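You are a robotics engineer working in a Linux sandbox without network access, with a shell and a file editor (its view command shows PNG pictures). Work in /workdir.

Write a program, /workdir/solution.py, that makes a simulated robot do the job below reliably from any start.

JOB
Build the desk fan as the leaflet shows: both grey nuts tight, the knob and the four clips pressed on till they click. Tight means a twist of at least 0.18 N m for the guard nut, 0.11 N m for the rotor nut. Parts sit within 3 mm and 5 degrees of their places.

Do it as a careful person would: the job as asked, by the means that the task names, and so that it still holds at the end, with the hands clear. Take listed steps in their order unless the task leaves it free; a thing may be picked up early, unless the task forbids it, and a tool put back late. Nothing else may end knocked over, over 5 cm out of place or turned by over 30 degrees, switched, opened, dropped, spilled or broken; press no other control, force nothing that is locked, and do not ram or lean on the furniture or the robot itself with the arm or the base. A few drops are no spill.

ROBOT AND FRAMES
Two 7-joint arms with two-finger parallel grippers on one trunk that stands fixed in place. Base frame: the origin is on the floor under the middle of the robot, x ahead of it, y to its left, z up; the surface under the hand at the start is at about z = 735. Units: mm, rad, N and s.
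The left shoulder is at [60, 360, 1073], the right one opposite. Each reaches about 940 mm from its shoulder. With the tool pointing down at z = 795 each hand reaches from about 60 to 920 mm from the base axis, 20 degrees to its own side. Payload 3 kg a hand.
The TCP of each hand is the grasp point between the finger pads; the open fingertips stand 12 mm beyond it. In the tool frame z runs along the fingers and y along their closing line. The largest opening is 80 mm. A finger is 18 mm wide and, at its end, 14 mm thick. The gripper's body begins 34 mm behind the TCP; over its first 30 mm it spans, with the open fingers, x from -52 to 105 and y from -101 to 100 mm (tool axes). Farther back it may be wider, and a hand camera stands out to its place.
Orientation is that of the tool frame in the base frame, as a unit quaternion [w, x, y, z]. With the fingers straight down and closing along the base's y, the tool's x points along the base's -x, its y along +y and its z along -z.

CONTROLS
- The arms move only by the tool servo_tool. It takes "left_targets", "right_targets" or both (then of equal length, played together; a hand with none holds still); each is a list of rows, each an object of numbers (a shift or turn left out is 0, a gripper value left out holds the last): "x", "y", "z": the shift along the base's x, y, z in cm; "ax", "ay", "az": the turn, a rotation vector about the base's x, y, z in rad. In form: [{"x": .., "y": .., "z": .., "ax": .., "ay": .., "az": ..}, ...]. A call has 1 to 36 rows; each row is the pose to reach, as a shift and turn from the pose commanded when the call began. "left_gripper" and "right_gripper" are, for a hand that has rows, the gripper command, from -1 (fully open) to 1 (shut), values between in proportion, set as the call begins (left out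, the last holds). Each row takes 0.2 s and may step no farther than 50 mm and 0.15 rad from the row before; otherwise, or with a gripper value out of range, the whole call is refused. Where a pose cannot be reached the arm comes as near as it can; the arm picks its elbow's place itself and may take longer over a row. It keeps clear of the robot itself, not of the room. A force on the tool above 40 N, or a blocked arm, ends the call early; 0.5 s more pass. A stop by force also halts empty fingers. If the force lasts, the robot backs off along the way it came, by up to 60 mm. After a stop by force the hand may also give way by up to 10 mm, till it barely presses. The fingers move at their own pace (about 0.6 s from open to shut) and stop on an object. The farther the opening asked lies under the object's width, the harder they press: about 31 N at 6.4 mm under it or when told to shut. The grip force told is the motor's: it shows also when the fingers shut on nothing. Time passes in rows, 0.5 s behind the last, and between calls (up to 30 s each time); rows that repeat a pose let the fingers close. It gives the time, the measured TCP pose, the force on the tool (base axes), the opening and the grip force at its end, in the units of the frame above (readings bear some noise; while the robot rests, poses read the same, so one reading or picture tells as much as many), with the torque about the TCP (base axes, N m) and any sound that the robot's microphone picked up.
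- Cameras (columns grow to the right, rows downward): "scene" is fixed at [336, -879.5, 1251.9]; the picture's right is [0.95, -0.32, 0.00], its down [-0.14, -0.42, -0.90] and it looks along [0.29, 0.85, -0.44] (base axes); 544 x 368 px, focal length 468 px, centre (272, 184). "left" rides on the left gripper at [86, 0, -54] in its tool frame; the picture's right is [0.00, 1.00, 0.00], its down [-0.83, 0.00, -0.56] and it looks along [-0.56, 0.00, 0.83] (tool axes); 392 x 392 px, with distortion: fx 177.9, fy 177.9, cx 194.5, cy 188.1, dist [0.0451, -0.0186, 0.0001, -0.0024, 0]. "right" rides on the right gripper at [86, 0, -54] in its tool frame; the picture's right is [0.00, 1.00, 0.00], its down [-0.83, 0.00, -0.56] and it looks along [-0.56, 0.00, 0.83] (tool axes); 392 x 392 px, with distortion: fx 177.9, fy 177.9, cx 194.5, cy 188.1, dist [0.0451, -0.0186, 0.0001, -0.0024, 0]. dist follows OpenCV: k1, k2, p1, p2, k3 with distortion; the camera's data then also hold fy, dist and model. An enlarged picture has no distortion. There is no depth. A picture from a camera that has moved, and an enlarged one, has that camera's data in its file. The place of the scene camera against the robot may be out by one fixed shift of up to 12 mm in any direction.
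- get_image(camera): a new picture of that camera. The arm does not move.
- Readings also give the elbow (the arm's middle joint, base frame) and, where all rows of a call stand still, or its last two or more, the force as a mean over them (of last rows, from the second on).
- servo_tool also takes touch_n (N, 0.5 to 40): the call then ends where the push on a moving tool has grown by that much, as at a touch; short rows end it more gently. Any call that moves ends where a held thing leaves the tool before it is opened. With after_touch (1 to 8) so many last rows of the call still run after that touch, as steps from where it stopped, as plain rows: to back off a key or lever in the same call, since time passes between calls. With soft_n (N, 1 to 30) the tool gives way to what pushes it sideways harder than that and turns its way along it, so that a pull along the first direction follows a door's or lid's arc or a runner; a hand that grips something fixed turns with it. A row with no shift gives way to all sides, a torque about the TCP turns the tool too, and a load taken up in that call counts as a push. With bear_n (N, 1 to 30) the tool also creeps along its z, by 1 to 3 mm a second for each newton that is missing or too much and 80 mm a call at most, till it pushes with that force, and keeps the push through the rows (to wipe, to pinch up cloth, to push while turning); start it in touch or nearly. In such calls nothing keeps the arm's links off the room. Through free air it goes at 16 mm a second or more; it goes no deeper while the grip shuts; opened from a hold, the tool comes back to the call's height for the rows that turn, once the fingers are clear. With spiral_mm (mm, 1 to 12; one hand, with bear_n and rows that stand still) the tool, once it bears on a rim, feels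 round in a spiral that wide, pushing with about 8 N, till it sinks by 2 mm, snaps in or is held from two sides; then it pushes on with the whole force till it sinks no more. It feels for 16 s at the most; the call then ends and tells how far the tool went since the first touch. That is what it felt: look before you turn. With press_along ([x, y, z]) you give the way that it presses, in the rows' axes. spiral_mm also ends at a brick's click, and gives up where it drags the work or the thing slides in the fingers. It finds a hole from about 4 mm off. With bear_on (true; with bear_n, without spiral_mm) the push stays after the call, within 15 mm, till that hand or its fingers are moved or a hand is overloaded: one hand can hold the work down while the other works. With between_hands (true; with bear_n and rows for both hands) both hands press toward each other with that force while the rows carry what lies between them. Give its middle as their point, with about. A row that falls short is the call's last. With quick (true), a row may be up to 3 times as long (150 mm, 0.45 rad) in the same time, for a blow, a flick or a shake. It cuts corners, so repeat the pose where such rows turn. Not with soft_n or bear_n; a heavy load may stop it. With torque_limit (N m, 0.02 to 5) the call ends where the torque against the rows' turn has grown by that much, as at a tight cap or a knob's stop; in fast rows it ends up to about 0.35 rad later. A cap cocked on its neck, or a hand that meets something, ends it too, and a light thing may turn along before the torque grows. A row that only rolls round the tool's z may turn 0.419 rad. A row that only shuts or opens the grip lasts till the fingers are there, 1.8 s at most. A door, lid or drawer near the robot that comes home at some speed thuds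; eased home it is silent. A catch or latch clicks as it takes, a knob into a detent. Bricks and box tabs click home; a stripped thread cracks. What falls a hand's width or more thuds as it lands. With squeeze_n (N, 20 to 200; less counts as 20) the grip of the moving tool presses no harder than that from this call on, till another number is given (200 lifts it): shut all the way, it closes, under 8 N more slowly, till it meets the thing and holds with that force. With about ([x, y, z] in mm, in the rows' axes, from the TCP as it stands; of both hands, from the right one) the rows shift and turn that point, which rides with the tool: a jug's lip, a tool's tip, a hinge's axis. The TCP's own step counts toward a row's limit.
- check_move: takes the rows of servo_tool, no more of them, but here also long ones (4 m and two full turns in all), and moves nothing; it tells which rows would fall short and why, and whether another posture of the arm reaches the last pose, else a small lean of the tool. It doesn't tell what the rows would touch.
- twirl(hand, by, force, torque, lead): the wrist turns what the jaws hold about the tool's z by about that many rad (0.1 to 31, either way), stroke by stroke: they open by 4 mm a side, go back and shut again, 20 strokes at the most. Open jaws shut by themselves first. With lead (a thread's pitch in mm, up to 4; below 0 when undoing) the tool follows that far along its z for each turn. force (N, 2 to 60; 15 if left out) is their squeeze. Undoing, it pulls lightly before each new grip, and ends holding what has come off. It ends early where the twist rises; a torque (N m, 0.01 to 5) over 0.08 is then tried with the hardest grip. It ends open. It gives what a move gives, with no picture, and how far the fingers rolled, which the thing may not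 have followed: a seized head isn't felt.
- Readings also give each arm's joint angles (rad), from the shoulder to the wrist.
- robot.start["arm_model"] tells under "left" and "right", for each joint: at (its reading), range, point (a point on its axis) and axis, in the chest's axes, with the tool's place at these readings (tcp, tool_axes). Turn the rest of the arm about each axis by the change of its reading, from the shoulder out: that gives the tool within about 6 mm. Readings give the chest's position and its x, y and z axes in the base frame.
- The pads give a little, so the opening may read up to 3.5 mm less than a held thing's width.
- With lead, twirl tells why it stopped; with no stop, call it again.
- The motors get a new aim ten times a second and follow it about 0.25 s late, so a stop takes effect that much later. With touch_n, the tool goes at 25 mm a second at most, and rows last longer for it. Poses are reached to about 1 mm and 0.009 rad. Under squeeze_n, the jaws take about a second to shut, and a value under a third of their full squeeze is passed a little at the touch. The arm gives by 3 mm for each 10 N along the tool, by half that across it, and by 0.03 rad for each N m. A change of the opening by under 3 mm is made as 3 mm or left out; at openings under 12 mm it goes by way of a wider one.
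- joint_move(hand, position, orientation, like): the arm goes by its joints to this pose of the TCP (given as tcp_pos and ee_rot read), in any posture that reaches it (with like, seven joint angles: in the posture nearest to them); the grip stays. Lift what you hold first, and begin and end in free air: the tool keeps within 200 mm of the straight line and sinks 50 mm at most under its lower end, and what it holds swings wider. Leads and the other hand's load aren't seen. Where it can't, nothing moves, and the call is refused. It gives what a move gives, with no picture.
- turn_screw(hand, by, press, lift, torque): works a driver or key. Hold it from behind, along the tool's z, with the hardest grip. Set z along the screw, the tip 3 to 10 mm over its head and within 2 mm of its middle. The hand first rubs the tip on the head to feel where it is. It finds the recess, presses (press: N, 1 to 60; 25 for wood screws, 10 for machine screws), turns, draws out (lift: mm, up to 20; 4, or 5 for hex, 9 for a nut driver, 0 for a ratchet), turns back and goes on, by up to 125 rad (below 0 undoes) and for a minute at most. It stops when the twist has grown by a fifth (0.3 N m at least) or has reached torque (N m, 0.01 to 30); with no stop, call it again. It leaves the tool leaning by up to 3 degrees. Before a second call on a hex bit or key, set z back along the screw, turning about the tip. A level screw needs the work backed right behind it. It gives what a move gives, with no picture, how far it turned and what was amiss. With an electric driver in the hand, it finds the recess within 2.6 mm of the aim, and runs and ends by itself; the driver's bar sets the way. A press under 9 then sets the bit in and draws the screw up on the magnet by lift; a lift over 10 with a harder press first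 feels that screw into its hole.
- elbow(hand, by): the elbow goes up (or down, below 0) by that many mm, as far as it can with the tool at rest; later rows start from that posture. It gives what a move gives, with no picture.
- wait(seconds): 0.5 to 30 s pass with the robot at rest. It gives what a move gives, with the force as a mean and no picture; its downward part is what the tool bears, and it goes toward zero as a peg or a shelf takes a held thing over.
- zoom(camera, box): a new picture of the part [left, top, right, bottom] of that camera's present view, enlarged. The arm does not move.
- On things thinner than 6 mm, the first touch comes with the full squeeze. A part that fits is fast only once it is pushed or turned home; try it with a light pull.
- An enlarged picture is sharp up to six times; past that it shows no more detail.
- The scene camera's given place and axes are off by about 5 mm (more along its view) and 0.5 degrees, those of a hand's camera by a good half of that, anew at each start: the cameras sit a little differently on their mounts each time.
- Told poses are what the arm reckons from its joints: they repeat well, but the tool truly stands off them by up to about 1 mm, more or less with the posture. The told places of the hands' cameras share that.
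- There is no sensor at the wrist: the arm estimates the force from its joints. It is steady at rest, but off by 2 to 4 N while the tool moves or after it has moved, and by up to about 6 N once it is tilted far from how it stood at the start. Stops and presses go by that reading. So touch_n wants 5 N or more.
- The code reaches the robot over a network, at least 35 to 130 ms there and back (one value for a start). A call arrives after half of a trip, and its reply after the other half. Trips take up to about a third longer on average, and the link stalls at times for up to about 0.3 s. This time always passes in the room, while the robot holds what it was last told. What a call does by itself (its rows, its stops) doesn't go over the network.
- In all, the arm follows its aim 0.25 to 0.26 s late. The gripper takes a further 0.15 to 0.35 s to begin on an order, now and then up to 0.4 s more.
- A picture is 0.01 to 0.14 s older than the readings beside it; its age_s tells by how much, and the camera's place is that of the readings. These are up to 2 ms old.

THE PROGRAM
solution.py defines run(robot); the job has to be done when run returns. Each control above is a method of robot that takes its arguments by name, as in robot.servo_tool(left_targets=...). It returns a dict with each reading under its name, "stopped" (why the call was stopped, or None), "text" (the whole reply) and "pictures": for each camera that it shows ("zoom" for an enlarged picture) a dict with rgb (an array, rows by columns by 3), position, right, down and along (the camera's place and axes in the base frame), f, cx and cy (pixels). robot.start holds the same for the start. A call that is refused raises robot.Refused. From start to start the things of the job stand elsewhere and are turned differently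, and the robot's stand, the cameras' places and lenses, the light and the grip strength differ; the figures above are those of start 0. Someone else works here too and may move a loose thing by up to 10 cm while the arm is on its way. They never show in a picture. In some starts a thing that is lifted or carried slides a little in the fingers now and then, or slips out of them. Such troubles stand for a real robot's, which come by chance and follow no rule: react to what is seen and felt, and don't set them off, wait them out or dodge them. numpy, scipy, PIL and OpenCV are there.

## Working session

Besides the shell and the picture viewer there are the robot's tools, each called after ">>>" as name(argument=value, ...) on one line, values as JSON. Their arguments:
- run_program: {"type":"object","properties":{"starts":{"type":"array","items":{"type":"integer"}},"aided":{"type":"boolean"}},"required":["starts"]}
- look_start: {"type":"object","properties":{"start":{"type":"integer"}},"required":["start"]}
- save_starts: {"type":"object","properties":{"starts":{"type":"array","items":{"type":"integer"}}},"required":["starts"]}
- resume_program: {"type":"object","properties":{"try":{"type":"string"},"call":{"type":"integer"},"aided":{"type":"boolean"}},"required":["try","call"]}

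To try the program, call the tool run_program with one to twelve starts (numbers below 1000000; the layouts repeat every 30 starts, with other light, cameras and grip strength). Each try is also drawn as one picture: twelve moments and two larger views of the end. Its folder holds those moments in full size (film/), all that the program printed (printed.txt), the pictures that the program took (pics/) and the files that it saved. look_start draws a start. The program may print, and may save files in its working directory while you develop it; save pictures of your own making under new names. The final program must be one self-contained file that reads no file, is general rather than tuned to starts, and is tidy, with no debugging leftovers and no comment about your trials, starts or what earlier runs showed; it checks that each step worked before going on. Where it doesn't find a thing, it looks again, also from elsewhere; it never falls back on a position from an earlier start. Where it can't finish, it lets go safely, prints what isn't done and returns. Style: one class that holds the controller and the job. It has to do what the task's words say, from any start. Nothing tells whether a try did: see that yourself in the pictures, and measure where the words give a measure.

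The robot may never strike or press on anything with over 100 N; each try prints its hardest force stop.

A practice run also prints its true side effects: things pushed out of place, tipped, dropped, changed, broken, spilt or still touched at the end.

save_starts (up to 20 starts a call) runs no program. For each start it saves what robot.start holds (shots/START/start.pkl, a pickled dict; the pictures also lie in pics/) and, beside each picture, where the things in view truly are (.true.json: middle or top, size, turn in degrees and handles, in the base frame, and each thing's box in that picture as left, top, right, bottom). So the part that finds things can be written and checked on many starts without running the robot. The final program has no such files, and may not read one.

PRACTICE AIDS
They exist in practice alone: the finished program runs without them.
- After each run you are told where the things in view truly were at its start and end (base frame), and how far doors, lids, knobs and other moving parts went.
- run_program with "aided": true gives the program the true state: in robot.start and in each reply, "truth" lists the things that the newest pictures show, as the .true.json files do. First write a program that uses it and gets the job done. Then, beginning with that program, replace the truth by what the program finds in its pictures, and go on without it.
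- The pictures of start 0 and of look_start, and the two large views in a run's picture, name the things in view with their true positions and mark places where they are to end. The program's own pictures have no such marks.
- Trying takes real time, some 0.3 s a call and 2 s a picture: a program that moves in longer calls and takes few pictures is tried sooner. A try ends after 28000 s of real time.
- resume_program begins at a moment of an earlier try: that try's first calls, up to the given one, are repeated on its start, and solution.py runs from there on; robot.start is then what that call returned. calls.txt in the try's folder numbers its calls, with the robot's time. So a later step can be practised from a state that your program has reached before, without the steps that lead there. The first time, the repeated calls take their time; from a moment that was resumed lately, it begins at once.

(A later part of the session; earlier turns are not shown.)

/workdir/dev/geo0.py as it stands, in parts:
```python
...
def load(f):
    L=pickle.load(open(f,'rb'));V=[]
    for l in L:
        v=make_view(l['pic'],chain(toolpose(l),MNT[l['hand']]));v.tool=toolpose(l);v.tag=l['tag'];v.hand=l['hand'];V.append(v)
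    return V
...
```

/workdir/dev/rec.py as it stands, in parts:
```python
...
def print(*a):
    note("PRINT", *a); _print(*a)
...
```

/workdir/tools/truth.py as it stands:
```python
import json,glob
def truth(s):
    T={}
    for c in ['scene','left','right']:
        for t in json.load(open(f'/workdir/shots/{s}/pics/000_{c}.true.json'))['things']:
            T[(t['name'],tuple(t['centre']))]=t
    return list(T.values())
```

```bash
cd /workdir && sed -n 400,790p src/job.py
```

```text
        seen = self.measure(views, name, item)
        least = 0.4 if name == "stand" else 0.55
        if seen.support > least:
            item.at, item.axes = seen.at, seen.axes
            over = 40 if name in ("stand", "bowl") else top_of(name) + 38 - grip.at[2]
            self.travel(hand, raised(stance_of(hand, chain(item, grip)), over), rest=2)
            close = self.look_at(hand, name, item)
            seen = self.measure(close, name, item, search=0)
        if seen.support <= least:
            self.impostors.append(item)
            raise Trouble(f"the {name} isn't where it was")
        seen = self.measure(views + close, name, item, search=0)
        item.at, item.axes = seen.at, seen.axes

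    def grip(self, hand, item, grip):
        """Pick a thing up."""
        name = item.name
        self.find(hand, item, grip)
        stance = stance_of(hand, chain(item, grip))
        self.move(hand, raised(stance, 22), rest=0)
        if self.move(hand, stance, pace=5, rest=2, touch_n=12):
            raise Trouble(f"the fingers met something beside the {name}")
        held = chain(inverse(self.tool(hand)), item)
        self.stay(hand, 6, opening=0)
        if not -3 < self.reading(hand, "width") - PARTS[name].width < 3 or self.reading(hand, "width") < 1:
            raise Trouble(f"the fingers didn't close on the {name}")
        if name != "bowl":
            held.at[1] = 0.0
        hand.holds, hand.first_sight = thing(name, held), None
        if name == "stand":
            self.stand = None
        else:
            self.loose = [other for other in self.loose if other is not item]
        if name in ROUND and name != "dome":
            hand.first_sight = self.see_held(hand)
        self.lift(hand, 25, pace=15)
        self.check_hold(hand)

    def see_held(self, hand):
        """Where the hand's camera sees the held part, in the tool's frame."""
        name = hand.holds.name
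        views = self.look_at(hand, name, chain(self.tool(hand), hand.holds))
        guess = chain(views[0].tool, hand.holds)
        if name in GUARDS:
            seen = fit_pose(views, outline_of(name), guess, [2, 2, 2, .03, .03, .05], (3, 2, 1.2, .8, .6))
        else:
            seen = fit_pose(views, outline_of(name), guess, [1.5, 1.5, .05, .05, .05, 0], (2, 1.2, .8, .5, .5))
        if seen.support < 0.45:
            raise Trouble(f"the {name} sits badly in the fingers")
        return chain(inverse(views[0].tool), seen)

    def check_hold(self, hand):
        """Make sure that the held part is still where it is thought to be."""
        name = hand.holds.name
        if name in GUARDS:
            hand.holds = thing(name, self.see_held(hand))
        elif name != "stand":
            change = chain(inverse(hand.first_sight), self.see_held(hand))
            if np.linalg.norm(change.at) > 2.2 or tilt_of(change) > 0.09:
                raise Trouble(f"the {name} has slid in the fingers")

    def plan_release(self, hand, at, yaws):
        """Of these yaws for the held part at a place: the pose that the hand can best give it."""
        frames = [pose(at, spin(yaw)) for yaw in yaws]
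        stances = np.array([self.carrying(hand, frame) for frame in frames])
        costs = self.costs(hand, stances, opening_for(hand.holds.name)) + np.abs(stances[:, 5] - self.here(hand)[5])
        if not np.isfinite(costs.min()):
            raise Trouble(f"no room to put the {hand.holds.name} in its place")
        return frames[np.argmin(costs)]

    def release(self, hand):
        name, hand.holds = hand.holds.name, None
        self.stay(hand, 4, opening=opening_for(name))
        self.lift(hand, 50)

    def set_down(self, hand, at, yaws=YAWS):
        """Put the held thing on the mat."""
        name = hand.holds.name
        frame = self.plan_release(hand, at, yaws)
        stance = self.carrying(hand, frame)
        self.travel(hand, raised(stance, 18))
        self.move(hand, raised(stance, -2), pace=3, touch_n=7)
        if name == "stand":
            self.stand = thing(name, frame)
        else:
            self.loose.append(thing(name, frame))
        self.release(hand)

    def handy_spot(self, hand, name, others=()):
        return self.free_spot(name, np.array([600.0, hand.side * 170.0]), others)

    def drag_rotor(self, item):
        """Draw the rotor toward the robot, with the fingertips on its hub."""
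        plans = []
        for hand, way in itertools.product(self.hands, np.linspace(-1.2, 1.2, 13)):
            out = math.atan2(*(item.at - hand.shoulder)[1::-1])
            axes = spin(out + math.pi) @ turn([0, 0.8, 0]) @ DOWN
            start = stance_of(hand, pose(item.at + 37 * UP - 15 * heading(out), axes))
            pull = -min(130.0, np.linalg.norm((item.at - hand.shoulder)[:2]) - 690) * heading(out + way)
            path = item.at + np.linspace(0, 1, 8)[:, None] * pull
            room = min(np.linalg.norm(path - other.at, axis=1).min() - radius_of(other.name)
                       for other in [self.stand, *self.loose] if other is not item) - radius_of("rotor")
            stances = [start, start + [*pull, 0, 0, 0]]
            plans.append((self.costs(hand, stances, 0, item).max() + 20 * abs(way) + 3 * max(0, 15 - room), hand, stances, pull))
        cost, hand, (start, end), pull = min(plans, key=lambda plan: plan[0])
        if not np.isfinite(cost):
            raise Trouble("the rotor is out of reach")
        self.travel(hand, raised(start, 45), opening=0, rest=3)
        seen = self.measure(self.look_at(hand, "rotor", item), "rotor", item)
        shift = np.array([*(seen.at - item.at), 0, 0, 0])
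        if seen.support < 0.45 or not self.move(hand, raised(start + shift, -5), pace=4, touch_n=6):
            raise Trouble("the rotor isn't where it was")
        self.move(hand, self.here(hand) + end - start, pace=6, bear_n=6, press_along=[0, 0, -1])
        self.lift(hand, 40)
        self.survey()

    def take(self, name):
        """Pick up a part so that it can go on the fan; fetch it nearer first if it lies badly for that."""
        for _ in range(3):
            items = [item for item in self.loose if item.name == name]
            if not items:
                raise Trouble(f"the {name} isn't to be seen")
            plans = [(*self.plan_grip(item, PARTS[name].leans), item) for item in items]
            cost, hand, grip, item = min(plans, key=lambda plan: plan[0])
            if np.isfinite(cost):
                self.grip(hand, item, grip)
                return hand
            if name == "rotor":
                self.drag_rotor(item)
            else:
                self.shift_aside(item)
        raise Trouble(f"no way to grip the {name}")

    # The steps of the leaflet

    def shift_aside(self, item, others=()):
        """Take a part in whatever way it can be gripped, and put it down at a handy place."""
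        cost, hand, grip = self.plan_grip(item, ANY_LEAN)
        if not np.isfinite(cost):
            raise Trouble(f"no way to grip the {item.name}")
        self.grip(hand, item, grip)
        self.set_down(hand, self.handy_spot(hand, item.name, others))

    def site_stand(self):
        """Carry the stand to free mat near the robot, where both hands have room round it."""
        if not self.stand:
            raise Trouble("the stand isn't to be seen")
        stand, site = self.stand, thing("stand", pose(self.work_spot()))
        for item in list(self.loose):
            if np.linalg.norm(item.at - site.at) < elbow_room(item.name) - CELL:
                self.shift_aside(item, [site])
        cost, hand, grip = self.plan_grip(stand, (0,))
        if np.linalg.norm(site.at - stand.at) > 30 and np.isfinite(cost):
            yaws = self.roomy_yaws(site.at)
            self.grip(hand, stand, grip)
            self.set_down(hand, site.at, yaws)
        self.measure_fan(hand, self.here(hand)[5] if abs(self.here(hand)[5]) < 1.6 else 0.0)

    def roomy_yaws(self, spot):
        """The yaws of the stand at a spot that keep it off the parts and leave the hands most room for the knob."""
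        feet = np.array([discs_of(thing("stand", pose(spot, spin(yaw))))[:2] for yaw in YAWS])
        feet[..., 2] = TABLE
        costs = 50 * np.maximum(0, 12 - least_gap(feet, np.vstack([TRUNK, *map(discs_of, self.loose)]), self.edge, flat=True))
        grip = grip_pose("knob", math.pi, PARTS["knob"].leans[0])
        for hand in self.hands:
            stances = [stance_of(hand, chain(pose(spot + spin(yaw) @ (PIN - 10 * UP), spin(yaw)), grip)) for yaw in YAWS]
            costs += np.minimum(self.costs(hand, stances, opening_for("knob"), self.stand), 200)
        return YAWS[costs <= np.sort(costs)[3] + 3]

    def lower_onto(self, hand, frame, part):
        """Lower the held part to its rest; tells whether it went onto its post."""
        def stance(z):
            return self.carrying(hand, pose([*frame.at[:2], TABLE + z], frame.axes))

        name = hand.holds.name
        self.move(hand, stance(part.entry + 3), pace=5, touch_n=8)
        self.move(hand, stance(part.entry + 2.5), pace=5)
        self.move(hand, stance(part.rest - (0.7 if name == "bowl" else 3)), pace=1.5 if part.entry - part.rest < 20 else 2.5,
                  rest=2, touch_n=7)
        held = self.see_held(hand) if name == "bowl" else hand.holds
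        return chain(self.tool(hand), held).at[2] < TABLE + part.entry - part.fit

    def bring_near(self, hand):
        """Carry the held part toward the fan low over the mat, where it can't fall far, and only then raise it."""
        start = self.here(hand)
        away = (chain(self.tool(hand), hand.holds).at - self.stand.at) * [1, 1, 0]
        share = max(0.0, 1 - (190 + radius_of(hand.holds.name)) / np.linalg.norm(away))
        first, last, _ = self.way(hand, start - [*(share * away), 0, 0, 0], None)
        self.move(hand, first, last, raised(last, max(0.0, TABLE + 200 - last[2])), pace=30, rest=0)

    def put_on(self, name, peg):
        """Take a part and lower it onto its post, feeling round for it if need be."""
        part = PARTS[name]
        hand = self.take(name)
        at = self.seat(name, peg).at + (part.rest - part.seat) * UP
        frame = self.plan_release(hand, at, yaw_of(self.stand) + (YAWS[::8] if name in GUARDS else YAWS))
        stand_yaw, yaw = yaw_of(self.stand), self.carrying(hand, frame)[5]
        if name != "knob":
            self.bring_near(hand)
        seat = self.measure_post(hand, name, peg, yaw)
        axes = spin(yaw_of(self.stand) - stand_yaw) @ frame.axes
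        hover = {"knob": 50, "dome": 208}.get(name, 199)
        self.travel(hand, self.carrying(hand, pose([*seat.at[:2], TABLE + hover], axes)), rest=2)
        self.check_hold(hand)
        if name in GUARDS:
            self.move(hand, self.carrying(hand, pose([*seat.at[:2], TABLE + part.entry + 14], axes)), pace=5, rest=2, touch_n=8)
            self.check_hold(hand)
        for offset in SEEK:
            if self.lower_onto(hand, pose(seat.at + spin(yaw) @ [*offset, 0] * (0.8 if name == "bowl" else 1), axes), part):
                self.offered = True
                self.release(hand)
                return hand, seat
            self.lift(hand, 6, pace=4)
        raise Trouble(f"the {name} doesn't go on")

    def height_on_fan(self, hand, name, seat):
        """How far over its seat the hand's camera sees a part, or None if it isn't there."""
        part, outline = PARTS[name], outline_of(name)
        views = self.look_at(hand, name, pose(seat.at + (part.rest - part.seat) * UP, seat.axes))
        seen = search_pose(views, outline, pose(seat.at + 4 * UP, seat.axes), lattice((0, 0, 8), 0.5), 0.8)
        tilt = .02 * (name in GUARDS)
        seen = fit_pose(views, outline, seen, [.5, .5, 3, tilt, tilt, tilt], (2, 1.2, .8, .5))
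        return seen.at[2] - seat.at[2] if seen.support > 0.5 else None

    def inspect(self, name, seat):
        """Look for a part on the fan, from above and then from aside.  Moves the seat to it and tells its height."""
        part, outline, opening = PARTS[name], outline_of(name), opening_for(name)
        rest = pose(seat.at + (part.rest - part.seat) * UP, seat.axes)
        hand, stance = self.hand_at(name, rest, part.leans[:1])
        heights = (210, 260) if name in GUARDS else (130, 190, 250)
        self.travel(hand, self.first_possible(hand, [overlooking(seat.at, stance[5], z) for z in heights], opening), opening, rest=2)
        views = self.look_at(hand, name, seat)
        seen = search_pose(views, outline, seat, lattice((9, 9, 0), 0.8), 0.8)
        seen = fit_pose(views, outline, seen, [2, 2, 4, 0, 0, .05 * (name in GUARDS)], (2, 1.2, .8, .5))
        if seen.support < 0.5:
            return None
        shift = (seen.at - seat.at) * [1, 1, 0]
        self.travel(hand, raised(stance + [*shift, 0, 0, 0], 50), rest=2)
        height = self.height_on_fan(hand, name, pose(seat.at + shift, seen.axes))
        if height is not None:
            seat.at = seat.at + shift
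        return height

    def hand_at(self, name, frame, leans):
        """The hand and stance that suit best for working on a part at this pose."""
        grips, plans = grips_of(name, leans), []
        for hand in self.hands:
            stances = np.array([stance_of(hand, chain(frame, grip)) for grip in grips])
            costs = self.costs(hand, stances, opening_for(name)) + np.abs(stances[:, 5] - self.here(hand)[5]) + 8 * hand.parked
            plans.append((costs.min(), hand, stances[np.argmin(costs)]))
        cost, hand, stance = min(plans, key=lambda plan: plan[0])
        if not np.isfinite(cost):
            raise Trouble(f"no room to work on the {name}")
        return hand, stance

    def press(self, name, seat):
        """Press a part home with the shut fingertips, till it clicks."""
        lean, top = PARTS[name].leans[0], seat.at + top_of(name) * UP
        hand, stance = self.hand_at(name, seat, (lean,))
        stance[:3] = top + (12 * math.cos(lean) + 7 * math.sin(lean)) * UP + 12 * lean * heading(stance[5])
        self.travel(hand, raised(stance, 24), opening=0, rest=4)
        self.move(hand, raised(stance, -6), pace=3, touch_n=7)
        for force in (20, 26, 30, 30):
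            if not self.snaps:
                self.stay(hand, 6, bear_n=force, press_along=[0, 0, -1])
        self.lift(hand, 40)
        if not self.snaps:
            raise Trouble(f"the {name} didn't click")
        return hand

    def regrip_nut(self, hand, name, axis, room):
        """Open, turn the wrist back to leave this much room for turning, and centre on the nut."""
        stance = upright([*axis[:2], TABLE + (150.3 if name == "guard nut" else 188.5)], self.here(hand)[5])
        roll = hand.side * arm_state(hand, stance[None])[1][0]
        self.roll(hand, max(0.0, room - LAST_JOINT_SWING - roll), wait=3, opening=PARTS[name].width + 15)
        stance[5] = self.here(hand)[5]
        self.move(hand, stance, pace=8, touch_n=12)

    def tighten(self, name, seat):
        """Run a nut down its thread, and twist it tight while bearing on it."""
        hand, stance = self.hand_at(name, pose(seat.at + 7 * UP), (0,))
        self.travel(hand, upright(seat.at + 70 * UP, stance[5]), opening=PARTS[name].width + 15)
        while self.strokes < 7:
            self.regrip_nut(hand, name, seat.at, 4.8)
            self.strokes += 1
            self.roll(hand, -4.7, wait=6, sink=0.9, opening=0)
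        self.regrip_nut(hand, name, seat.at, 3.0)
        reply = self.call("twirl", hand=hand.name, by=12, force=20, torque=0.08, lead=0.2)
        if "twist" not in (reply["stopped"] or ""):
            raise Trouble(f"the {name} doesn't come to its seat")
        for force in (8, 12, 16) if name == "guard nut" else (3, 6, 9):
            self.regrip_nut(hand, name, seat.at, 2.5)
            self.stay(hand, 5, opening=0)
            twists = []
            for _ in range(5):
                self.roll(hand, -0.12, pace=0.03, bear_n=force)
                twists.append(self.reading(hand, "moment")[2])
            self.stay(hand, 4, opening=PARTS[name].width + 15)
            self.lift(hand, 45 if np.mean(twists[1:]) > TIGHT[name] + 0.07 else 4)
            if np.mean(twists[1:]) > TIGHT[name] + 0.07:
                return
        raise Trouble(f"the {name} doesn't get tight")

    def fit(self, name, peg=0):
        """Put a part on the fan, unless it is there already, and make it fast."""
        seat, height = self.seat(name, peg), None
        if self.setbacks and (self.offered or not any(item.name == name for item in self.loose)):
            height = self.inspect(name, seat)
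        if height is None:
            self.snaps = self.strokes = 0
            hand, seat = self.put_on(name, peg)
            height = self.height_on_fan(hand, name, seat)
        if height is None:
            raise Trouble(f"the {name} isn't on the fan")
        if name in TIGHT:
            self.tighten(name, seat)
            height = self.inspect(name, seat)
            self.stand.at[:2] = seat.at[:2]
        elif name in ("knob", "clip"):
            height = self.height_on_fan(self.press(name, seat), name, seat)
        if height is None or height > 2:
            raise Trouble(f"the {name} isn't down on its seat")
        self.fitted.append((name, peg))
        self.offered, self.snaps, self.strokes = False, 0, 0

    def prepare(self):
        for hand in self.hands:
            calibrated = self.calibrate(hand)
            self.park(hand)
            if not calibrated:
                self.calibrate(hand)
        self.survey()

    def check_pegs(self):
        self.measure_pegs(min(self.hands, key=lambda hand: hand.parked))

    def let_go(self):
        """Leave both hands empty and clear of everything."""
        for hand in self.hands:
            if hand.parked:
                continue
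            try:
                if hand.holds:
                    self.lift(hand, 30, pace=10)
                    self.set_down(hand, self.handy_spot(hand, hand.holds.name))
            except Trouble as trouble:
                print(f"While putting a part down: {trouble}.")
            hand.holds = None
            self.stay(hand, 4, opening=min(80.0, self.reading(hand, "width") + 16))
            self.lift(hand, 40, pace=15)

    def attempt(self, step, *arguments):
        """Do a step; after a setback look at the table anew and try again."""
        for self.setbacks in range(TRIES):
            try:
                if self.setbacks:
                    self.let_go()
                    self.survey()
                step(*arguments)
                return True
            except Trouble as trouble:
                print(f"Setback at {self.now['t']:.0f} s: {trouble}.")
        return False

    def build(self):
        steps = [("looking round", self.prepare), ("placing the stand", self.site_stand)]
        for name in ("knob", "bowl", "guard nut", "spacer", "rotor", "rotor nut", "dome"):
            steps.append((name, self.fit, name))
            if name in TIGHT:
                steps.append(("finding the pegs", self.check_pegs))
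        steps += [(f"clip {peg + 1}", self.fit, "clip", peg) for peg in range(4)]
        while steps and self.attempt(*steps[0][1:]):
            steps.pop(0)
        try:
            self.let_go()
            for hand in self.hands:
                self.park(hand)
        except Trouble as trouble:
            print(f"While clearing the hands: {trouble}.")
        print("Not done: " + ", ".join(step[0] for step in steps) + "." if steps else "The fan is built.")


def run(robot):
    FanBuilder(robot).build()
```

```bash
cd /workdir && cat dev/rec.py tools/off.py tools/tr.py tools/around.py tools/sub.py; ls runs/033_start18 | head -30; ls runs/033_start18 | wc -l; du -sh runs; df -h /workdir | tail -1; nproc; free -g
```

```text
# ---------------- development recorder ----------------
import pickle, time, traceback, os, sys
np.set_printoptions(suppress=True, precision=2, linewidth=170)
_T = open("trace.txt", "w")
_FITS = []
def note(*a):
    _T.write(" ".join(map(str, a)) + "\n"); _T.flush()
def _draw(view, items, text):
    im = (255 * (view.rgb / 255.) ** .7).astype(np.uint8).copy()
    for frame, edge, col in items:
        px, n = edge_pixels(view, frame, edge); ok = in_sight(view, px)
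        for p in px[ok]:
            cv2.circle(im, tuple(np.round(p * 16).astype(int)), 15, col, -1, cv2.LINE_AA, 4)
    cv2.putText(im, text, (3, 13), 0, .42, (255, 255, 0), 1, cv2.LINE_AA)
    return im
_fit_pose = fit_pose
def fit_pose(views, outline, guess, freedom, *a, **k):
    r = _fit_pose(views, outline, guess, freedom, *a, **k)
    n = len(_FITS); _FITS.append(n)
    who = sys._getframe(1).f_code.co_name + "<" + sys._getframe(2).f_code.co_name + " " + str(sys._getframe(1).f_locals.get("name", ""))
    ims = [_draw(v, [(r, outline(v, r), (255, 0, 0))], f"{n} {who} c{Recorder.n} s={r.support:.2f}") for v in views[:4]]
    h = max(i.shape[0] for i in ims)
    cv2.imwrite(f"fit{n:03d}.jpg", np.hstack([np.pad(i, ((0, h - i.shape[0]), (0, 0), (0, 0))) for i in ims])[..., ::-1], [1, 88])
    note(f"  fit{n:03d} {who} at", r.at, "moved", r.at - guess.at, "turn(deg)", np.degrees(turn_of(r.axes @ guess.axes.T)), "support %.2f" % r.support)
    return r
def _pack(r):
    r = dict(r); r["pictures"] = {n: {**p, "rgb": cv2.imencode(".png", p["rgb"])[1]} for n, p in r.get("pictures", {}).items()}
    return r
def _unpack(r):
    r = dict(r); r["pictures"] = {n: {**p, "rgb": cv2.imdecode(p["rgb"], 1)} for n, p in r["pictures"].items()}
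    return r
class Recorder:
    n = 0
    def __init__(s, robot):
        s._r = robot; s.start = robot.start; s.Refused = robot.Refused; s.pics = []; s.verbose = False; s.old = []
        if globals().get("REPLAY"):
            s.old = [(n, k, _unpack(r)) for n, k, r in pickle.load(open(REPLAY[0] + "/replies.pkl", "rb"))[:REPLAY[1] + 1]]
            s.start = s.old.pop(0)[2]
        s.last = dict(s.start); s.replies = [("start", {}, _pack(s.start))]
    known = {}
    def truths(s, r, h):
        tcp = np.array(s.last[h + "_tcp_pos"]); R = Rotation.from_quat(np.roll(s.last[h + "_ee_rot"], -1)).as_matrix()
        for t in r.get("truth") or []:
            if not any(w in t["name"] for w in ("fan", "guard", "knob", "nut", "spacer")): continue
            c = np.array(t["centre"]); old = s.known.setdefault(t["name"], [])
            if any(np.abs(c - o[0]).max() < 1.5 and abs(t["tilt"] - o[1]) < 2 and abs(wrapped(math.radians(t["yaw"] - o[2]))) < .06 for o in old[-8:]): continue
            old.append((c, t["tilt"], t["yaw"]))
            if len(old) > (4 if "clip" in t["name"] else 1):
                note("    TRUE", t["name"], c.astype(int), "yaw", int(t["yaw"]), "tilt", t["tilt"], *(("rel", (c - tcp) @ R) if np.linalg.norm(c - tcp) < 95 and s.last[h + "_grasp_force"] > 5 else ()))
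    def __getattr__(s, name):
        f = getattr(s._r, name)
        def g(**k):
            if s.old:
                n, _, r = s.old.pop(0)
                assert n == name, f"replay mismatch at call {Recorder.n + 1}: {n} vs {name}"
                if not s.old: note("---- replay ends with the next call ----")
            else:
                try: r = f(**k)
                except s.Refused as e:
                    note("REFUSED", name, str(e)[:300]); raise
            Recorder.n += 1
            s.replies.append((name, k, _pack(r)))
            s.last.update({a: b for a, b in r.items() if a != "pictures"})
            who = []
            fr = sys._getframe(2)
            while fr is not None and len(who) < 3:
                if fr.f_code.co_name not in ('servo', 'move', 'zoom', 'look', 'look_at', '<listcomp>', 'attempt', 'build', 'run', 'stay'): who.append(fr.f_code.co_name)
                fr = fr.f_back
            h = k.get("hand") or k.get("camera") or ("left" if "left_targets" in k else "right" if "right_targets" in k else s.last.get("_h", "right")); s.last["_h"] = h
            opts = {a: b for a, b in k.items() if not a.endswith("targets") and a not in ("hand", "camera")}
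            if name in ("zoom", "get_image"):
                note(f"c{Recorder.n} {name} {h}", "<".join(who)); s.truths(r, h)
            elif name == "check_move":
                note(f"c{Recorder.n} check", h, r["text"][:160].replace("\n", " "))
            else:
                if h not in ("left", "right"): h = "right"
                L = s.last
                extra = [l for l in r["text"].split("\n") if l and not l.startswith(("left_", "right_", "t:", "chest")) and "joints allow" not in l and l != r.get("stopped")]
                note(f"c{Recorder.n} t={L['t']} {name} {h[0]} n={len(k.get(h + '_targets', []))}", opts or "", "<".join(who), "|", L[h + "_tcp_pos"], "F", L[h + "_force"], "M", L[h + "_moment"],
                     "w", L[h + "_width"], L[h + "_grasp_force"], "| STOP " + str(r["stopped"]).replace("; the commanded pose now lies on the row's line, as far along as the tool got", "").replace("the force on the tool changed by as much as was asked", "touch") if r.get("stopped") else "", "|", " ".join(extra)[:400])
                if s.verbose: note(r["text"], {a: b for a, b in r.items() if a not in ("text", "pictures", "truth") and not a.startswith(("left", "right"))})
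            return r
        return g
_print = print
def print(*a):
    note("PRINT", *a); _print(*a)
_attempt = FanBuilder.attempt
def attempt(self, step, *a):
    note("==== STEP", step.__name__, *a, "t", self.now["t"]); return _attempt(self, step, *a)
FanBuilder.attempt = attempt
_survey = FanBuilder.survey
def survey(self):
    _survey(self)
    note("SURVEY", [(i.name, *i.at[:2].astype(int).tolist()) for i in [self.stand, *self.loose] if i])
FanBuilder.survey = survey
_check_hold = FanBuilder.see_held
def see_held(self, hand):
    r = _check_hold(self, hand)
    note("  HELD", hand.holds.name, r.at, "model", hand.holds.at, "tilt %.1f" % math.degrees(tilt_of(chain(inverse(hand.holds), r)))); return r
FanBuilder.see_held = see_held
_height = FanBuilder.height_on_fan
def height_on_fan(self, hand, name, seat):
    r = _height(self, hand, name, seat); note("  HEIGHT", name, r); return r
FanBuilder.height_on_fan = height_on_fan
_lower = FanBuilder.lower_onto
def lower_onto(self, hand, frame, part):
    name = hand.holds.name; r = _lower(self, hand, frame, part)
    note("  LOWERED", name, r, chain(self.tool(hand), hand.holds).at - [*frame.at[:2], TABLE]); return r
FanBuilder.lower_onto = lower_onto
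TRIES = 4
_run = run
def run(robot):
    rec = Recorder(robot); t0 = time.process_time()
    try:
        _run(rec)
    except Exception:
        note(traceback.format_exc()); print(traceback.format_exc()[-900:])
    note("cpu", round(time.process_time() - t0, 1), "calls", Recorder.n, "t", rec.last["t"])
    pickle.dump(rec.replies, open("replies.pkl", "wb"))
"""offline helpers: rebuild calibrated views from a recorded run"""
import sys,pickle,glob,time
sys.path.insert(0,'/workdir/tools')
exec(''.join(open('/workdir/src/'+f+'.py').read() for f in('core','models','survey','plan','job')))
from truth import truth
np.set_printoptions(precision=2,suppress=True,linewidth=200)
N={'fan stand':'stand','bowl guard':'bowl','domed guard':'dome','fan rotor':'rotor','speed knob':'knob','guard nut':'guard nut','shaft spacer':'spacer','rotor nut':'rotor nut','guard clip':'clip'}
def unpack(r):
    r=dict(r);r['pictures']={n:{**p,'rgb':cv2.imdecode(p['rgb'],1)} for n,p in r['pictures'].items()};return r
class Run:
    def __init__(s,run):
        s.dir=sorted(glob.glob(f'/workdir/runs/{run}*'),key=len)[0];s.L=pickle.load(open(s.dir+'/replies.pkl','rb'));s.layout=int(s.dir.split('start')[1])%30
        s.start=unpack(s.L[0][2]);s.b=FanBuilder(s);s.hand={h.name:h for h in s.b.hands}
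        for h in s.b.hands:
            s.i=next(i for i,(n,k,r) in enumerate(s.L) if n=='zoom' and k['camera']==h.name)-1
            s.b.calibrate(h)
    def _next(s,**k): s.i+=1;return unpack(s.L[s.i-1][2])
    zoom=servo_tool=_next
    Refused=KeyError
    def view(s,i):
        s.i=i;h=s.hand[s.L[i][1]['camera']];v=s.b.zoom(h,[0]*4);v.hand=h.name;return v
    def surveys(s):
        out=[];last=-99
        for i,(n,k,r) in enumerate(s.L):
            if n=='zoom' and k['box'][1]==0 and k['box'][3]==215:
                if i-last>7: out.append([])
                out[-1].append(i);last=i
        return out
    def survey_views(s,idx):
        vs=[s.view(i) for i in idx]
        for h in s.hand:
            own=[v for v in vs if v.hand==h];m=mat_hue(own)
            for v in own: v.tints=tints(v,m)
        return vs
def picture_of(o): return (255*np.dstack([o[...,BRASS_TINT]+o[...,ORANGE_TINT],.4*mat_cells(o)+o[...,BRASS_TINT]+.3*o[...,ORANGE_TINT],o[...,GREY_TINT]+.3*o[...,SOLID]]).clip(0,1)).astype(np.uint8)[::-1,::-1,::-1]
import sys,re,glob
t=open(sorted(glob.glob(f'/workdir/runs/{sys.argv[1]}*/trace.txt'),key=len)[0]).read()
i=t.find('replay ends'); t=t[max(i,0):]
pat=sys.argv[2] if len(sys.argv)>2 else '.'
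for l in t.split('\n'):
    if ' zoom ' in l or not re.search(pat,l): continue
    l=re.sub(r"servo_tool |turn\(deg\)|<run|<part\d|'|\.0(?=[,\]\)])","",l); l=re.sub(r"(left|right)_gripper","g",l); l=re.sub(r"(\.\d\d)\d+",r"\1",l); l=re.sub(r" +"," ",l)
    print(l[:int(sys.argv[3]) if len(sys.argv)>3 else 200])
"""lines before the n-th setback of a run: around.py RUN n [before] [after] [regex] [width]"""
import sys,re,subprocess
a=sys.argv+[None]*5
L=subprocess.run(['python','/workdir/tools/tr.py',a[1],'.',a[6] or '200'],capture_output=True,text=True).stdout.split('\n')
L=[l for l in L if l.startswith('PRINT') or re.search(a[5] or '.',l)]
I=[i for i,l in enumerate(L) if l.startswith('PRINT Setback')]
for n in a[2].split(','):
    i=I[int(n)];print('\n'.join(L[max(0,i-int(a[3] or 8)):i+1+int(a[4] or 0)]));print('--')
def sub(path, old, new, count=1):
    path='/workdir/src/'+path+'.py' if '/' not in path else path
    s=open(path).read()
    assert s.count(old)>=1, (path, old)
    if count==1: assert s.count(old)==1, (path, old, s.count(old))
    open(path,'w').write(s.replace(old,new))
def between(path, start, end, new):
    path='/workdir/src/'+path+'.py' if '/' not in path else path
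    s=open(path).read()
    assert s.count(start)==1,(start,s.count(start))
    i=s.index(start);j=s.index(end,i+1) if end else len(s)
    open(path,'w').write(s[:i]+new+s[j:])
calls.txt
film.png
fit000.jpg
fit001.jpg
fit002.jpg
fit003.jpg
fit004.jpg
fit005.jpg
fit006.jpg
fit007.jpg
fit008.jpg
fit009.jpg
fit010.jpg
fit011.jpg
fit012.jpg
fit013.jpg
fit014.jpg
fit015.jpg
fit016.jpg
fit017.jpg
fit018.jpg
fit019.jpg
fit020.jpg
fit021.jpg
fit022.jpg
fit023.jpg
fit024.jpg
fit025.jpg
fit026.jpg
fit027.jpg
107
763M	runs
/dev/vda        252G  2.2G   79G   3% /
2
               total        used        free      shared  buff/cache   available
Mem:               3           0           3           0           0           3
Swap:              0           0           0
```

```bash
cd /workdir && cat dev/pl0.py dev/sv1.py dev/geo5.py dev/el0.py; ls shots | head -40; ls shots/0; python - <<'E'
import pickle
s=pickle.load(open('shots/0/start.pkl','rb'))
print(s.keys())
import pprint
pprint.pprint(s['arm_model'])
E
```

```text
import sys,pickle,time
sys.path.insert(0,'/workdir/tools')
exec(''.join(open('/workdir/src/'+f+'.py').read() for f in('core','models','survey','plan','job')))
from truth import truth
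N={'fan stand':'stand','bowl guard':'bowl','domed guard':'dome','fan rotor':'rotor','speed knob':'knob','guard nut':'guard nut','shaft spacer':'spacer','rotor nut':'rotor nut','guard clip':'clip'}
for s in range(30):
    t0=time.time()
    b=FanBuilder(SimpleNamespace(start=pickle.load(open(f'/workdir/shots/{s}/start.pkl','rb'))))
    for t in truth(s):
        if t['name'] not in N: continue
        n=N[t['name']];at=np.array([*t['centre'][:2],TABLE]);a=math.radians(t['yaw'])
        if n=='stand': b.stand=thing(n,pose(at-25*heading(a-math.pi/2),spin(a-math.pi/2)))
        else: b.loose.append(thing(n,pose(at,spin(a*(n in GUARDS)))))
    b.mat=(CELLS[...,0]>230)&(CELLS[...,1]<330)&(CELLS[...,1]>-380)
    spot=b.work_spot();pre=''
    for it in list(b.loose):
        if np.linalg.norm(it.at-spot)<elbow_room(it.name)-CELL:
            c,h,g=b.plan_grip(it,ANY_LEAN);b.loose=[i for i in b.loose if i is not it];it.at=b.handy_spot(h,it.name,[thing('stand',pose(spot))]);b.loose.append(it);pre+=f'ASIDE {it.name} {c:.0f} {it.at[:2]}'
    c,h,g=b.plan_grip(b.stand,(0,));yaws=b.roomy_yaws(spot)
    h.holds=thing('stand',inverse(g));b.now[h.name+'_tcp_pos']=chain(b.stand,g).at;b.stand=None
    f=b.plan_release(h,spot,yaws);b.stand=thing('stand',f);h.holds=None
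    out=f"{s}: {pre} {spot[:2].astype(int)} {yaw_of(f):.1f} c{c:.0f}{h.name[0]}"
    for n,peg in [(n,0) for n in("knob","bowl","guard nut","spacer","rotor","rotor nut","dome")]+[('clip',k) for k in range(4)]:
        c,h,g,it=min([(*b.plan_grip(i,PARTS[n].leans),i) for i in b.loose if i.name==n],key=lambda p:p[0])
        tag=''
        if not np.isfinite(c):
            c,h,g=b.plan_grip(it,ANY_LEAN);tag='F'
        lean=math.acos(min(1,-g.axes[2,2]))
        out+=f" | {n[0]+n[-1]} {tag}{h.name[0]}{c:.0f}"+(f"/{lean:.2f}" if lean>.01 and n!='knob' else '')
        if tag: g=grips_of(n,PARTS[n].leans)[0]
        b.loose=[i for i in b.loose if i is not it];h.holds=thing(n,inverse(g));p=PARTS[n]
        try:
            f=b.plan_release(h,b.seat(n,peg).at+(p.rest-p.seat)*UP,yaw_of(b.stand)+(YAWS[::8] if n in GUARDS else YAWS))
            out+=" %.0f"%b.costs(h,[b.carrying(h,f)],opening_for(n))[0]
        except Trouble: out+=' XX'
        h.holds=None
        if n in('knob','clip'):
            try: b.hand_at(n,b.seat(n,peg),p.leans[:1])
            except Trouble: out+=' PP'
        b.fitted.append((n,peg))
    print(out.replace('0.','.').replace(' | ','|'),'%.0fs'%(time.time()-t0))
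exec(open('/workdir/tools/off.py').read())
def report(vs,T,names=N):
    lv=functools.lru_cache(None)(lambda z:overhead(vs,z));out=''
    for tn,n in names.items():
        sc,yw=match(lv,n);tr=[]
        for t in T:
            if t['name']==tn:
                c=np.array(t['centre'][:2])
                if n=='stand': c=c-25*heading(math.radians(t['yaw']-90))[:2]
                d=np.linalg.norm(CELLS-c,axis=2);i=np.unravel_index(np.argmax(sc*(d<15)),d.shape);tr.append('%.2f(%.0f)'%(sc[i],d[i]));sc[d<(110 if n in('stand','bowl','dome','rotor') else 28)]=0
        out+=f"{n[:7]} {' '.join(tr)}/{sc.max():.2f} "
        if n in('clip','rotor nut','guard nut','spacer','knob') and sc.max()>.4: out+=str(CELLS[best_cell(sc)].astype(int)).replace(' ',',')+' '
    return out.replace('0.','.'),lv
if __name__=='__main__':
  for run in sys.argv[1:]:
    r=Run(run);S=r.surveys()
    for idx in (S[0][:12],S[0]) if len(S[0])>12 else (S[0],):
        print(r.layout,len(idx),report(r.survey_views(idx),truth(r.layout))[0])
exec(open('/workdir/tools/off.py').read())
import re
from scipy.optimize import minimize
def finds(run):
    r=Run(run);L=open(r.dir+'/trace.txt').read().split('\n');z=[];out=[]
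    for l in L:
        m=re.match(r'c(\d+) zoom \w+ find',l)
        if m: z.append(int(m.group(1)))
        m=re.match(r'  fit\d+ measure<find ([a-z ]+) at \[([^\]]*)\].*support ([.\d]+)',l)
        if m:
            out.append((m.group(1),np.array(m.group(2).split(),float),list(z),float(m.group(3))))
    res=[]
    for a,b in zip(out,out[1:]):
        if a[2]==b[2] and a[0] in ROUND and a[0]!='dome' and b[3]>.56: res.append((a[0],b[1],[r.view(i) for i in a[2][-2:]]))
    return res
def outline_for(p,kind,bore=None):
    radius,face,sh,top=p
    rings=[ring(face,top,ANY,32)]+([ring(bore,top,ANY,32)] if bore else [])
    return lambda v,f:np.vstack([silhouette(v,f,solid([(radius,0),(radius,sh),(face,top)]),kind)]+rings)
def resid(views,o,at):
    f=fit_pose(views,o,pose([*at[:2],TABLE]),[3,3,.01,0,0,0],(1.2,.7,.5));m=[]
    for v in views:
        e=o(v,f);px,n=edge_pixels(v,f,e);per=v.f/np.median(within(v,place(f,e[:,:3]))[:,2])
        d,ok=find_edges(v,px,n,e[:,6].astype(int),int(1.2*per));m.append(np.where(ok,np.minimum(np.abs(d/per),.6),.6))
    return np.mean(np.concatenate(m)),f
if __name__=='__main__':
  F=sum((finds(x) for x in sys.argv[2:]),[])
  for name in sys.argv[1].split(','):
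    G=[f for f in F if f[0]==name][:4];radius,face,_,top,bore=ROUND[name][:5]
    p0=np.array([radius,face,top-(4 if name=='rotor nut' else 1.5),top])
    cost=lambda p:np.mean([resid(v,outline_for(p,ANY),at)[0] for _,at,v in G])
    o=minimize(cost,p0,method='Nelder-Mead',options=dict(maxfev=70,initial_simplex=np.vstack([p0,p0+np.diag([-.3,-.3,-1,-.5])])))
    print(name,len(G),p0,round(cost(p0),3),o.x,round(o.fun,3))
    for _,at,v in G:
        print('   ',*[f"{k} {(f:=resid([w],outline_for(o.x,kind,bore),at)[1]).at[:2]-at[:2]} {f.support:.2f}" for k,kind in(('any',ANY),('mat',ON_MAT)) for w in v])
exec(open('/workdir/tools/off.py').read())
from plot import plot
rows=[]
for run in sys.argv[1:]:
    L=pickle.load(open(f'/workdir/runs/{run}/replies.pkl','rb'));row=[]
    for h in ('left','right'):
        D=np.array([[r['t'],*r[h+'_elbow'],*r[h+'_tcp_pos'],*r[h+'_joint angles']] for n,k,r in L if h+'_elbow' in r])
        row.append(plot([(D[:,0],D[:,3]-1073),(D[:,0],np.abs(D[:,2])-360),(D[:,0],D[:,7]*100)],run+h+' blue elbow z, red out, green q1',(-400,400)))
    rows.append(np.hstack(row))
cv2.imwrite('/workdir/v/a.png',np.vstack(rows))
0
1
10
11
12
13
14
15
16
17
18
19
2
20
21
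22
23
24
25
26
27
28
29
3
4
5
6
7
8
9
pics
start.pkl
dict_keys(['stopped', 'text', 't', 'left_tcp_pos', 'left_ee_rot', 'left_force', 'left_moment', 'left_width', 'left_grasp_force', 'left_joint angles', 'left_elbow', 'right_tcp_pos', 'right_ee_rot', 'right_force', 'right_moment', 'right_width', 'right_grasp_force', 'right_joint angles', 'right_elbow', 'chest position', 'chest axes', 'pictures', 'arm_model'])
{'left': {'at': [0.40474,
                 0.02461,
                 0.11292,
                 2.12756,
                 -0.00367,
                 0.98943,
                 0.51976],
          'axis': [[0.0, 0.0, -1.0],
                   [0.3938, 0.9192, 0.0],
                   [-0.0226, 0.0097, -0.9997],
                   [0.4948, 0.869, -0.0028],
                   [-0.7256, 0.4149, 0.549],
                   [0.4966, 0.868, 0.0003],
                   [-0.0003, -0.0001, 1.0]],
          'point': [[60.0, 360.0, 0.0],
                    [60.0, 360.0, 0.0],
                    [67.1, 356.9, 315.9],
                    [138.8, 316.1, 313.9],
                    [456.9, 134.5, 172.0],
                    [456.9, 134.5, 172.0],
                    [533.3, 90.9, 65.1]],
          'range': [[-2.86234, 2.86234],
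                    [-1.72788, 1.72788],
                    [-2.86234, 2.86234],
                    [0.10472, 3.03687],
                    [-2.86234, 2.86234],
                    [-0.57596, 3.12414],
                    [-3.64774, 2.07694]],
          'slides': [False, False, False, False, False, False, False],
          'tcp': [533.3, 90.9, -34.9],
          'tool_axes': [[-1.0, -0.0002, -0.0003],
                        [-0.0002, 1.0, 0.0001],
                        [0.0003, 0.0001, -1.0]]},
 'right': {'at': [-0.01239,
                  -0.25307,
                  0.01222,
                  2.3534,
                  0.00349,
                  1.04144,
                  -0.00209],
           'axis': [[0.0, 0.0, 1.0],
                    [0.0124, 0.9999, 0.0],
                    [-0.2503, 0.0031, 0.9682],
                    [0.0005, 1.0, -0.0031],
                    [0.863, -0.002, -0.5052],
                    [0.0023, 1.0, 0.0],
                    [-0.0003, 0.0, -1.0]],
           'point': [[60.0, -360.0, 0.0],
                     [60.0, -360.0, 0.0],
                     [-19.1, -359.0, 305.9],
                     [60.8, -359.0, 326.6],
                     [433.9, -359.6, 203.8],
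                     [433.9, -359.6, 203.8],
                     [521.8, -359.8, 96.8]],
           'range': [[-2.86234, 2.86234],
                     [-1.72788, 1.72788],
                     [-2.86234, 2.86234],
                     [0.10472, 3.03687],
                     [-2.86234, 2.86234],
                     [-0.57596, 3.12414],
                     [-3.64774, 2.07694]],
           'slides': [False, False, False, False, False, False, False],
           'tcp': [521.8, -359.8, -3.2],
           'tool_axes': [[-1.0, 0.0002, 0.0003],
                         [0.0002, 1.0, 0.0],
                         [-0.0003, 0.0, -1.0]]}}
```

```bash
cd /workdir && ls -la runs/03*/replies.pkl runs/03*/trace.txt; ls runs/033_start18 | grep -v fit; grep -h "PRINT" runs/03[123]*/trace.txt | sed 's/at [0-9]* s//' | sort | uniq -c | sort -rn | head -40
```

```text
-rw-r--r-- 1 agent agent        0 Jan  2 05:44 runs/030_start4/trace.txt
-rw-r--r-- 1 agent agent   144946 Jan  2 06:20 runs/031_start12/trace.txt
-rw-r--r-- 1 agent agent 30430568 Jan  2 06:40 runs/032_start10/replies.pkl
-rw-r--r-- 1 agent agent    47450 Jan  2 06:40 runs/032_start10/trace.txt
-rw-r--r-- 1 agent agent    89028 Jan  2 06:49 runs/032_start14/trace.txt
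-rw-r--r-- 1 agent agent    38588 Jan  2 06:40 runs/032_start25/trace.txt
-rw-r--r-- 1 agent agent    79851 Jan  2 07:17 runs/033_start1/trace.txt
-rw-r--r-- 1 agent agent 40181485 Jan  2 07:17 runs/033_start10/replies.pkl
-rw-r--r-- 1 agent agent    85572 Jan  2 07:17 runs/033_start10/trace.txt
-rw-r--r-- 1 agent agent 16099812 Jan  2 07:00 runs/033_start16/replies.pkl
-rw-r--r-- 1 agent agent    12927 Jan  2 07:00 runs/033_start16/trace.txt
-rw-r--r-- 1 agent agent    80426 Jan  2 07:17 runs/033_start18/trace.txt
-rw-r--r-- 1 agent agent    91162 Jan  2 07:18 runs/033_start21/trace.txt
-rw-r--r-- 1 agent agent    86238 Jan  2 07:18 runs/033_start23/trace.txt
-rw-r--r-- 1 agent agent    81053 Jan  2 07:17 runs/033_start25/trace.txt
-rw-r--r-- 1 agent agent    89976 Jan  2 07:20 runs/033_start4/trace.txt
-rw-r--r-- 1 agent agent    80815 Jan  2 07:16 runs/033_start7/trace.txt
-rw-r--r-- 1 agent agent    82781 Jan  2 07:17 runs/033_start9/trace.txt
calls.txt
film.png
printed.txt
solution.py
trace.txt
     16 PRINT Setback : a pose was out of reach.
      9 PRINT Setback : the rotor nut isn't where it was.
      8 PRINT Setback : no room for the hand.
      5 PRINT The fan is built.
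      4 PRINT Setback : the stand isn't where it was.
      4 PRINT Setback : the spacer doesn't go on.
      4 PRINT Setback : the clip has slid in the fingers.
      4 PRINT Setback : no way to grip the clip.
      3 PRINT Setback : the clip isn't where it was.
      3 PRINT Setback : stopped in row 5 (left hand): the force on the tool passed its limit at 40 N (the readings are from after the stop); the commanded pose is now the measured one.
      3 PRINT Not done: clip 4.
      2 PRINT Setback : the dome slipped out of the fingers.
      2 PRINT Setback : the bowl slipped out of the fingers.
      2 PRINT Not done: rotor nut, finding the pegs, dome, clip 1, clip 2, clip 3, clip 4.
      2 PRINT Not done: placing the stand, knob, bowl, guard nut, finding the pegs, spacer, rotor, rotor nut, finding the pegs, dome, clip 1, clip 2, clip 3, clip 4.
      1 PRINT While putting a part down: the rotor nut slipped out of the fingers.
      1 PRINT While putting a part down: stopped in row 6 (right hand): the arm was blocked (forearm on something outside); the commanded pose is now the measured one.
      1 PRINT While putting a part down: a pose was out of reach.
      1 PRINT While clearing the hands: a pose was out of reach.
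      1 PRINT Setback : the spacer slipped out of the fingers.
      1 PRINT Setback : the spacer has slid in the fingers.
      1 PRINT Setback : the rotor sits badly in the fingers.
      1 PRINT Setback : the rotor nut slipped out of the fingers.
      1 PRINT Setback : the rotor nut sits badly in the fingers.
      1 PRINT Setback : the rotor nut isn't down on its seat.
      1 PRINT Setback : the rotor nut doesn't go on.
      1 PRINT Setback : the part slipped out of the fingers.
      1 PRINT Setback : the knob isn't where it was.
      1 PRINT Setback : the dome isn't where it was.
      1 PRINT Setback : the bowl sits badly in the fingers.
      1 PRINT Setback : stopped in row 5 (left hand): the force on the tool passed its limit at 47 N (the readings are from after the stop); the commanded pose is now the measured one.
      1 PRINT Setback : no room to put the clip in its place.
      1 PRINT Not done: knob, bowl, guard nut, finding the pegs, spacer, rotor, rotor nut, finding the pegs, dome, clip 1, clip 2, clip 3, clip 4.
      1 PRINT Not done: clip 2, clip 3, clip 4.
```

```bash
cd /workdir && cat tools/truth.py; python - <<'E'
import sys; sys.path.insert(0,'tools')
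from truth import truth
import math
for t in truth(7): print({k:v for k,v in t.items() if k!='box'})
for s in range(30):
    T=truth(s)
    far=max((math.hypot(t['centre'][0]-60,abs(t['centre'][1])-360),t['name'],t['centre'][:2]) for t in T if any(w in t['name'] for w in('clip','nut','knob','spacer')))
    print(s,[(t['centre'],t['yaw']) for t in T if 'leaflet' in t['name']],round(far[0]),far[1:])
E
grep -n "SURVEY" runs/033_start7/trace.txt | head -3
```

```text
import json,glob
def truth(s):
    T={}
    for c in ['scene','left','right']:
        for t in json.load(open(f'/workdir/shots/{s}/pics/000_{c}.true.json'))['things']:
            T[(t['name'],tuple(t['centre']))]=t
    return list(T.values())
{'name': 'fan stand', 'centre': [630.0, -4.0, 826.0], 'size': [120.0, 160.0, 182.0], 'yaw': -96.0, 'tilt': 0, 'foot_top_z': [735.0, 917.0]}
{'name': 'bowl guard', 'centre': [542.0, 200.0, 760.0], 'size': [172.0, 172.0, 50.0], 'yaw': 33.0, 'tilt': 0, 'foot_top_z': [735.0, 785.0]}
{'name': 'shaft spacer', 'centre': [713.0, 147.0, 739.0], 'size': [18.0, 18.0, 9.0], 'yaw': -123.0, 'tilt': 0, 'foot_top_z': [735.0, 744.0]}
{'name': 'fan rotor', 'centre': [773.0, 312.0, 746.0], 'size': [134.0, 134.0, 22.0], 'yaw': 81.0, 'tilt': 0, 'foot_top_z': [735.0, 757.0]}
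{'name': 'domed guard', 'centre': [520.0, -262.0, 758.0], 'size': [172.0, 172.0, 47.0], 'yaw': 0.0, 'tilt': 0, 'foot_top_z': [735.0, 782.0]}
{'name': 'speed knob', 'centre': [566.0, -115.0, 743.0], 'size': [28.0, 28.0, 16.0], 'yaw': 54.0, 'tilt': 0, 'foot_top_z': [735.0, 751.0]}
{'name': 'guard nut', 'centre': [715.0, -185.0, 741.0], 'size': [50.0, 50.0, 11.0], 'yaw': -104.0, 'tilt': 0, 'foot_top_z': [735.0, 746.0]}
{'name': 'rotor nut', 'centre': [673.0, -305.0, 743.0], 'size': [28.0, 28.0, 17.0], 'yaw': 52.0, 'tilt': 0, 'foot_top_z': [735.0, 752.0]}
{'name': 'guard clip', 'centre': [703.0, -360.0, 744.0], 'size': [16.0, 16.0, 18.0], 'yaw': -21.0, 'tilt': 0, 'foot_top_z': [735.0, 753.0]}
{'name': 'guard clip', 'centre': [895.0, -259.0, 744.0], 'size': [16.0, 16.0, 18.0], 'yaw': 89.0, 'tilt': 0, 'foot_top_z': [735.0, 753.0]}
{'name': 'guard clip', 'centre': [682.0, -114.0, 744.0], 'size': [16.0, 16.0, 18.0], 'yaw': 139.0, 'tilt': 0, 'foot_top_z': [735.0, 753.0]}
{'name': 'guard clip', 'centre': [696.0, -255.0, 744.0], 'size': [16.0, 16.0, 18.0], 'yaw': -123.0, 'tilt': 0, 'foot_top_z': [735.0, 753.0]}
{'name': 'suitcase wheel', 'centre': [550.0, -399.0, 741.0], 'size': [52.0, 52.0, 12.0], 'yaw': -90.0, 'tilt': 0, 'foot_top_z': [735.0, 747.0]}
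{'name': 'suitcase wheel', 'centre': [636.0, -399.0, 741.0], 'size': [52.0, 52.0, 12.0], 'yaw': -90.0, 'tilt': 0, 'foot_top_z': [735.0, 747.0]}
{'name': 'suitcase wheel', 'centre': [550.0, -485.0, 741.0], 'size': [52.0, 52.0, 12.0], 'yaw': -90.0, 'tilt': 0, 'foot_top_z': [735.0, 747.0]}
{'name': 'suitcase wheel', 'centre': [636.0, -485.0, 741.0], 'size': [52.0, 52.0, 12.0], 'yaw': -90.0, 'tilt': 0, 'foot_top_z': [735.0, 747.0]}
0 [] 777 ('speed knob', [764.0, -32.0])
1 [] 791 ('guard clip', [797.0, -73.0])
2 [] 821 ('guard clip', [881.0, -374.0])
3 [] 793 ('rotor nut', [849.0, -280.0])
4 [] 794 ('shaft spacer', [785.0, 36.0])
5 [] 754 ('speed knob', [772.0, -112.0])
6 [] 809 ('guard clip', [786.0, -4.0])
7 [] 841 ('guard clip', [895.0, -259.0])
8 [] 780 ('guard clip', [805.0, -130.0])
9 [] 759 ('guard nut', [738.0, -18.0])
10 [] 776 ('speed knob', [797.0, -117.0])
11 [] 787 ('guard clip', [784.0, -52.0])
12 [] 804 ('rotor nut', [806.0, 60.0])
13 [] 832 ('shaft spacer', [834.0, -56.0])
14 [] 856 ('guard clip', [846.0, 22.0])
15 [] 779 ('guard clip', [758.0, 15.0])
16 [] 831 ('guard clip', [882.0, -237.0])
17 [] 807 ('guard clip', [795.0, 28.0])
18 [] 845 ('guard clip', [847.0, -51.0])
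19 [] 797 ('rotor nut', [794.0, -50.0])
20 [] 805 ('guard clip', [861.0, -279.0])
21 [] 789 ('speed knob', [772.0, 21.0])
22 [] 789 ('guard clip', [776.0, -28.0])
23 [] 778 ('guard nut', [766.0, 34.0])
24 [] 840 ('guard clip', [850.0, 75.0])
25 [] 795 ('guard clip', [797.0, 62.0])
26 [] 793 ('guard clip', [796.0, -66.0])
27 [] 770 ('speed knob', [752.0, 22.0])
28 [] 773 ('rotor nut', [771.0, -57.0])
29 [] 804 ('rotor nut', [791.0, 25.0])
37:SURVEY [('stand', 655, -7), ('bowl', 542, 200), ('dome', 520, -262), ('rotor', 770, 305), ('guard nut', 715, -185), ('knob', 567, -115), ('spacer', 715, 147), ('rotor nut', 672, -302), ('clip', 702, -357), ('clip', 695, -255), ('clip', 682, -112), ('clip', 895, -257)]
369:SURVEY [('stand', 421, 1), ('dome', 437, -250), ('rotor', 375, 185), ('rotor nut', 675, -302), ('clip', 697, -255), ('clip', 702, -357), ('clip', 685, -115), ('clip', 895, -257)]
749:SURVEY [('stand', 422, 0), ('clip', 895, -257)]
```

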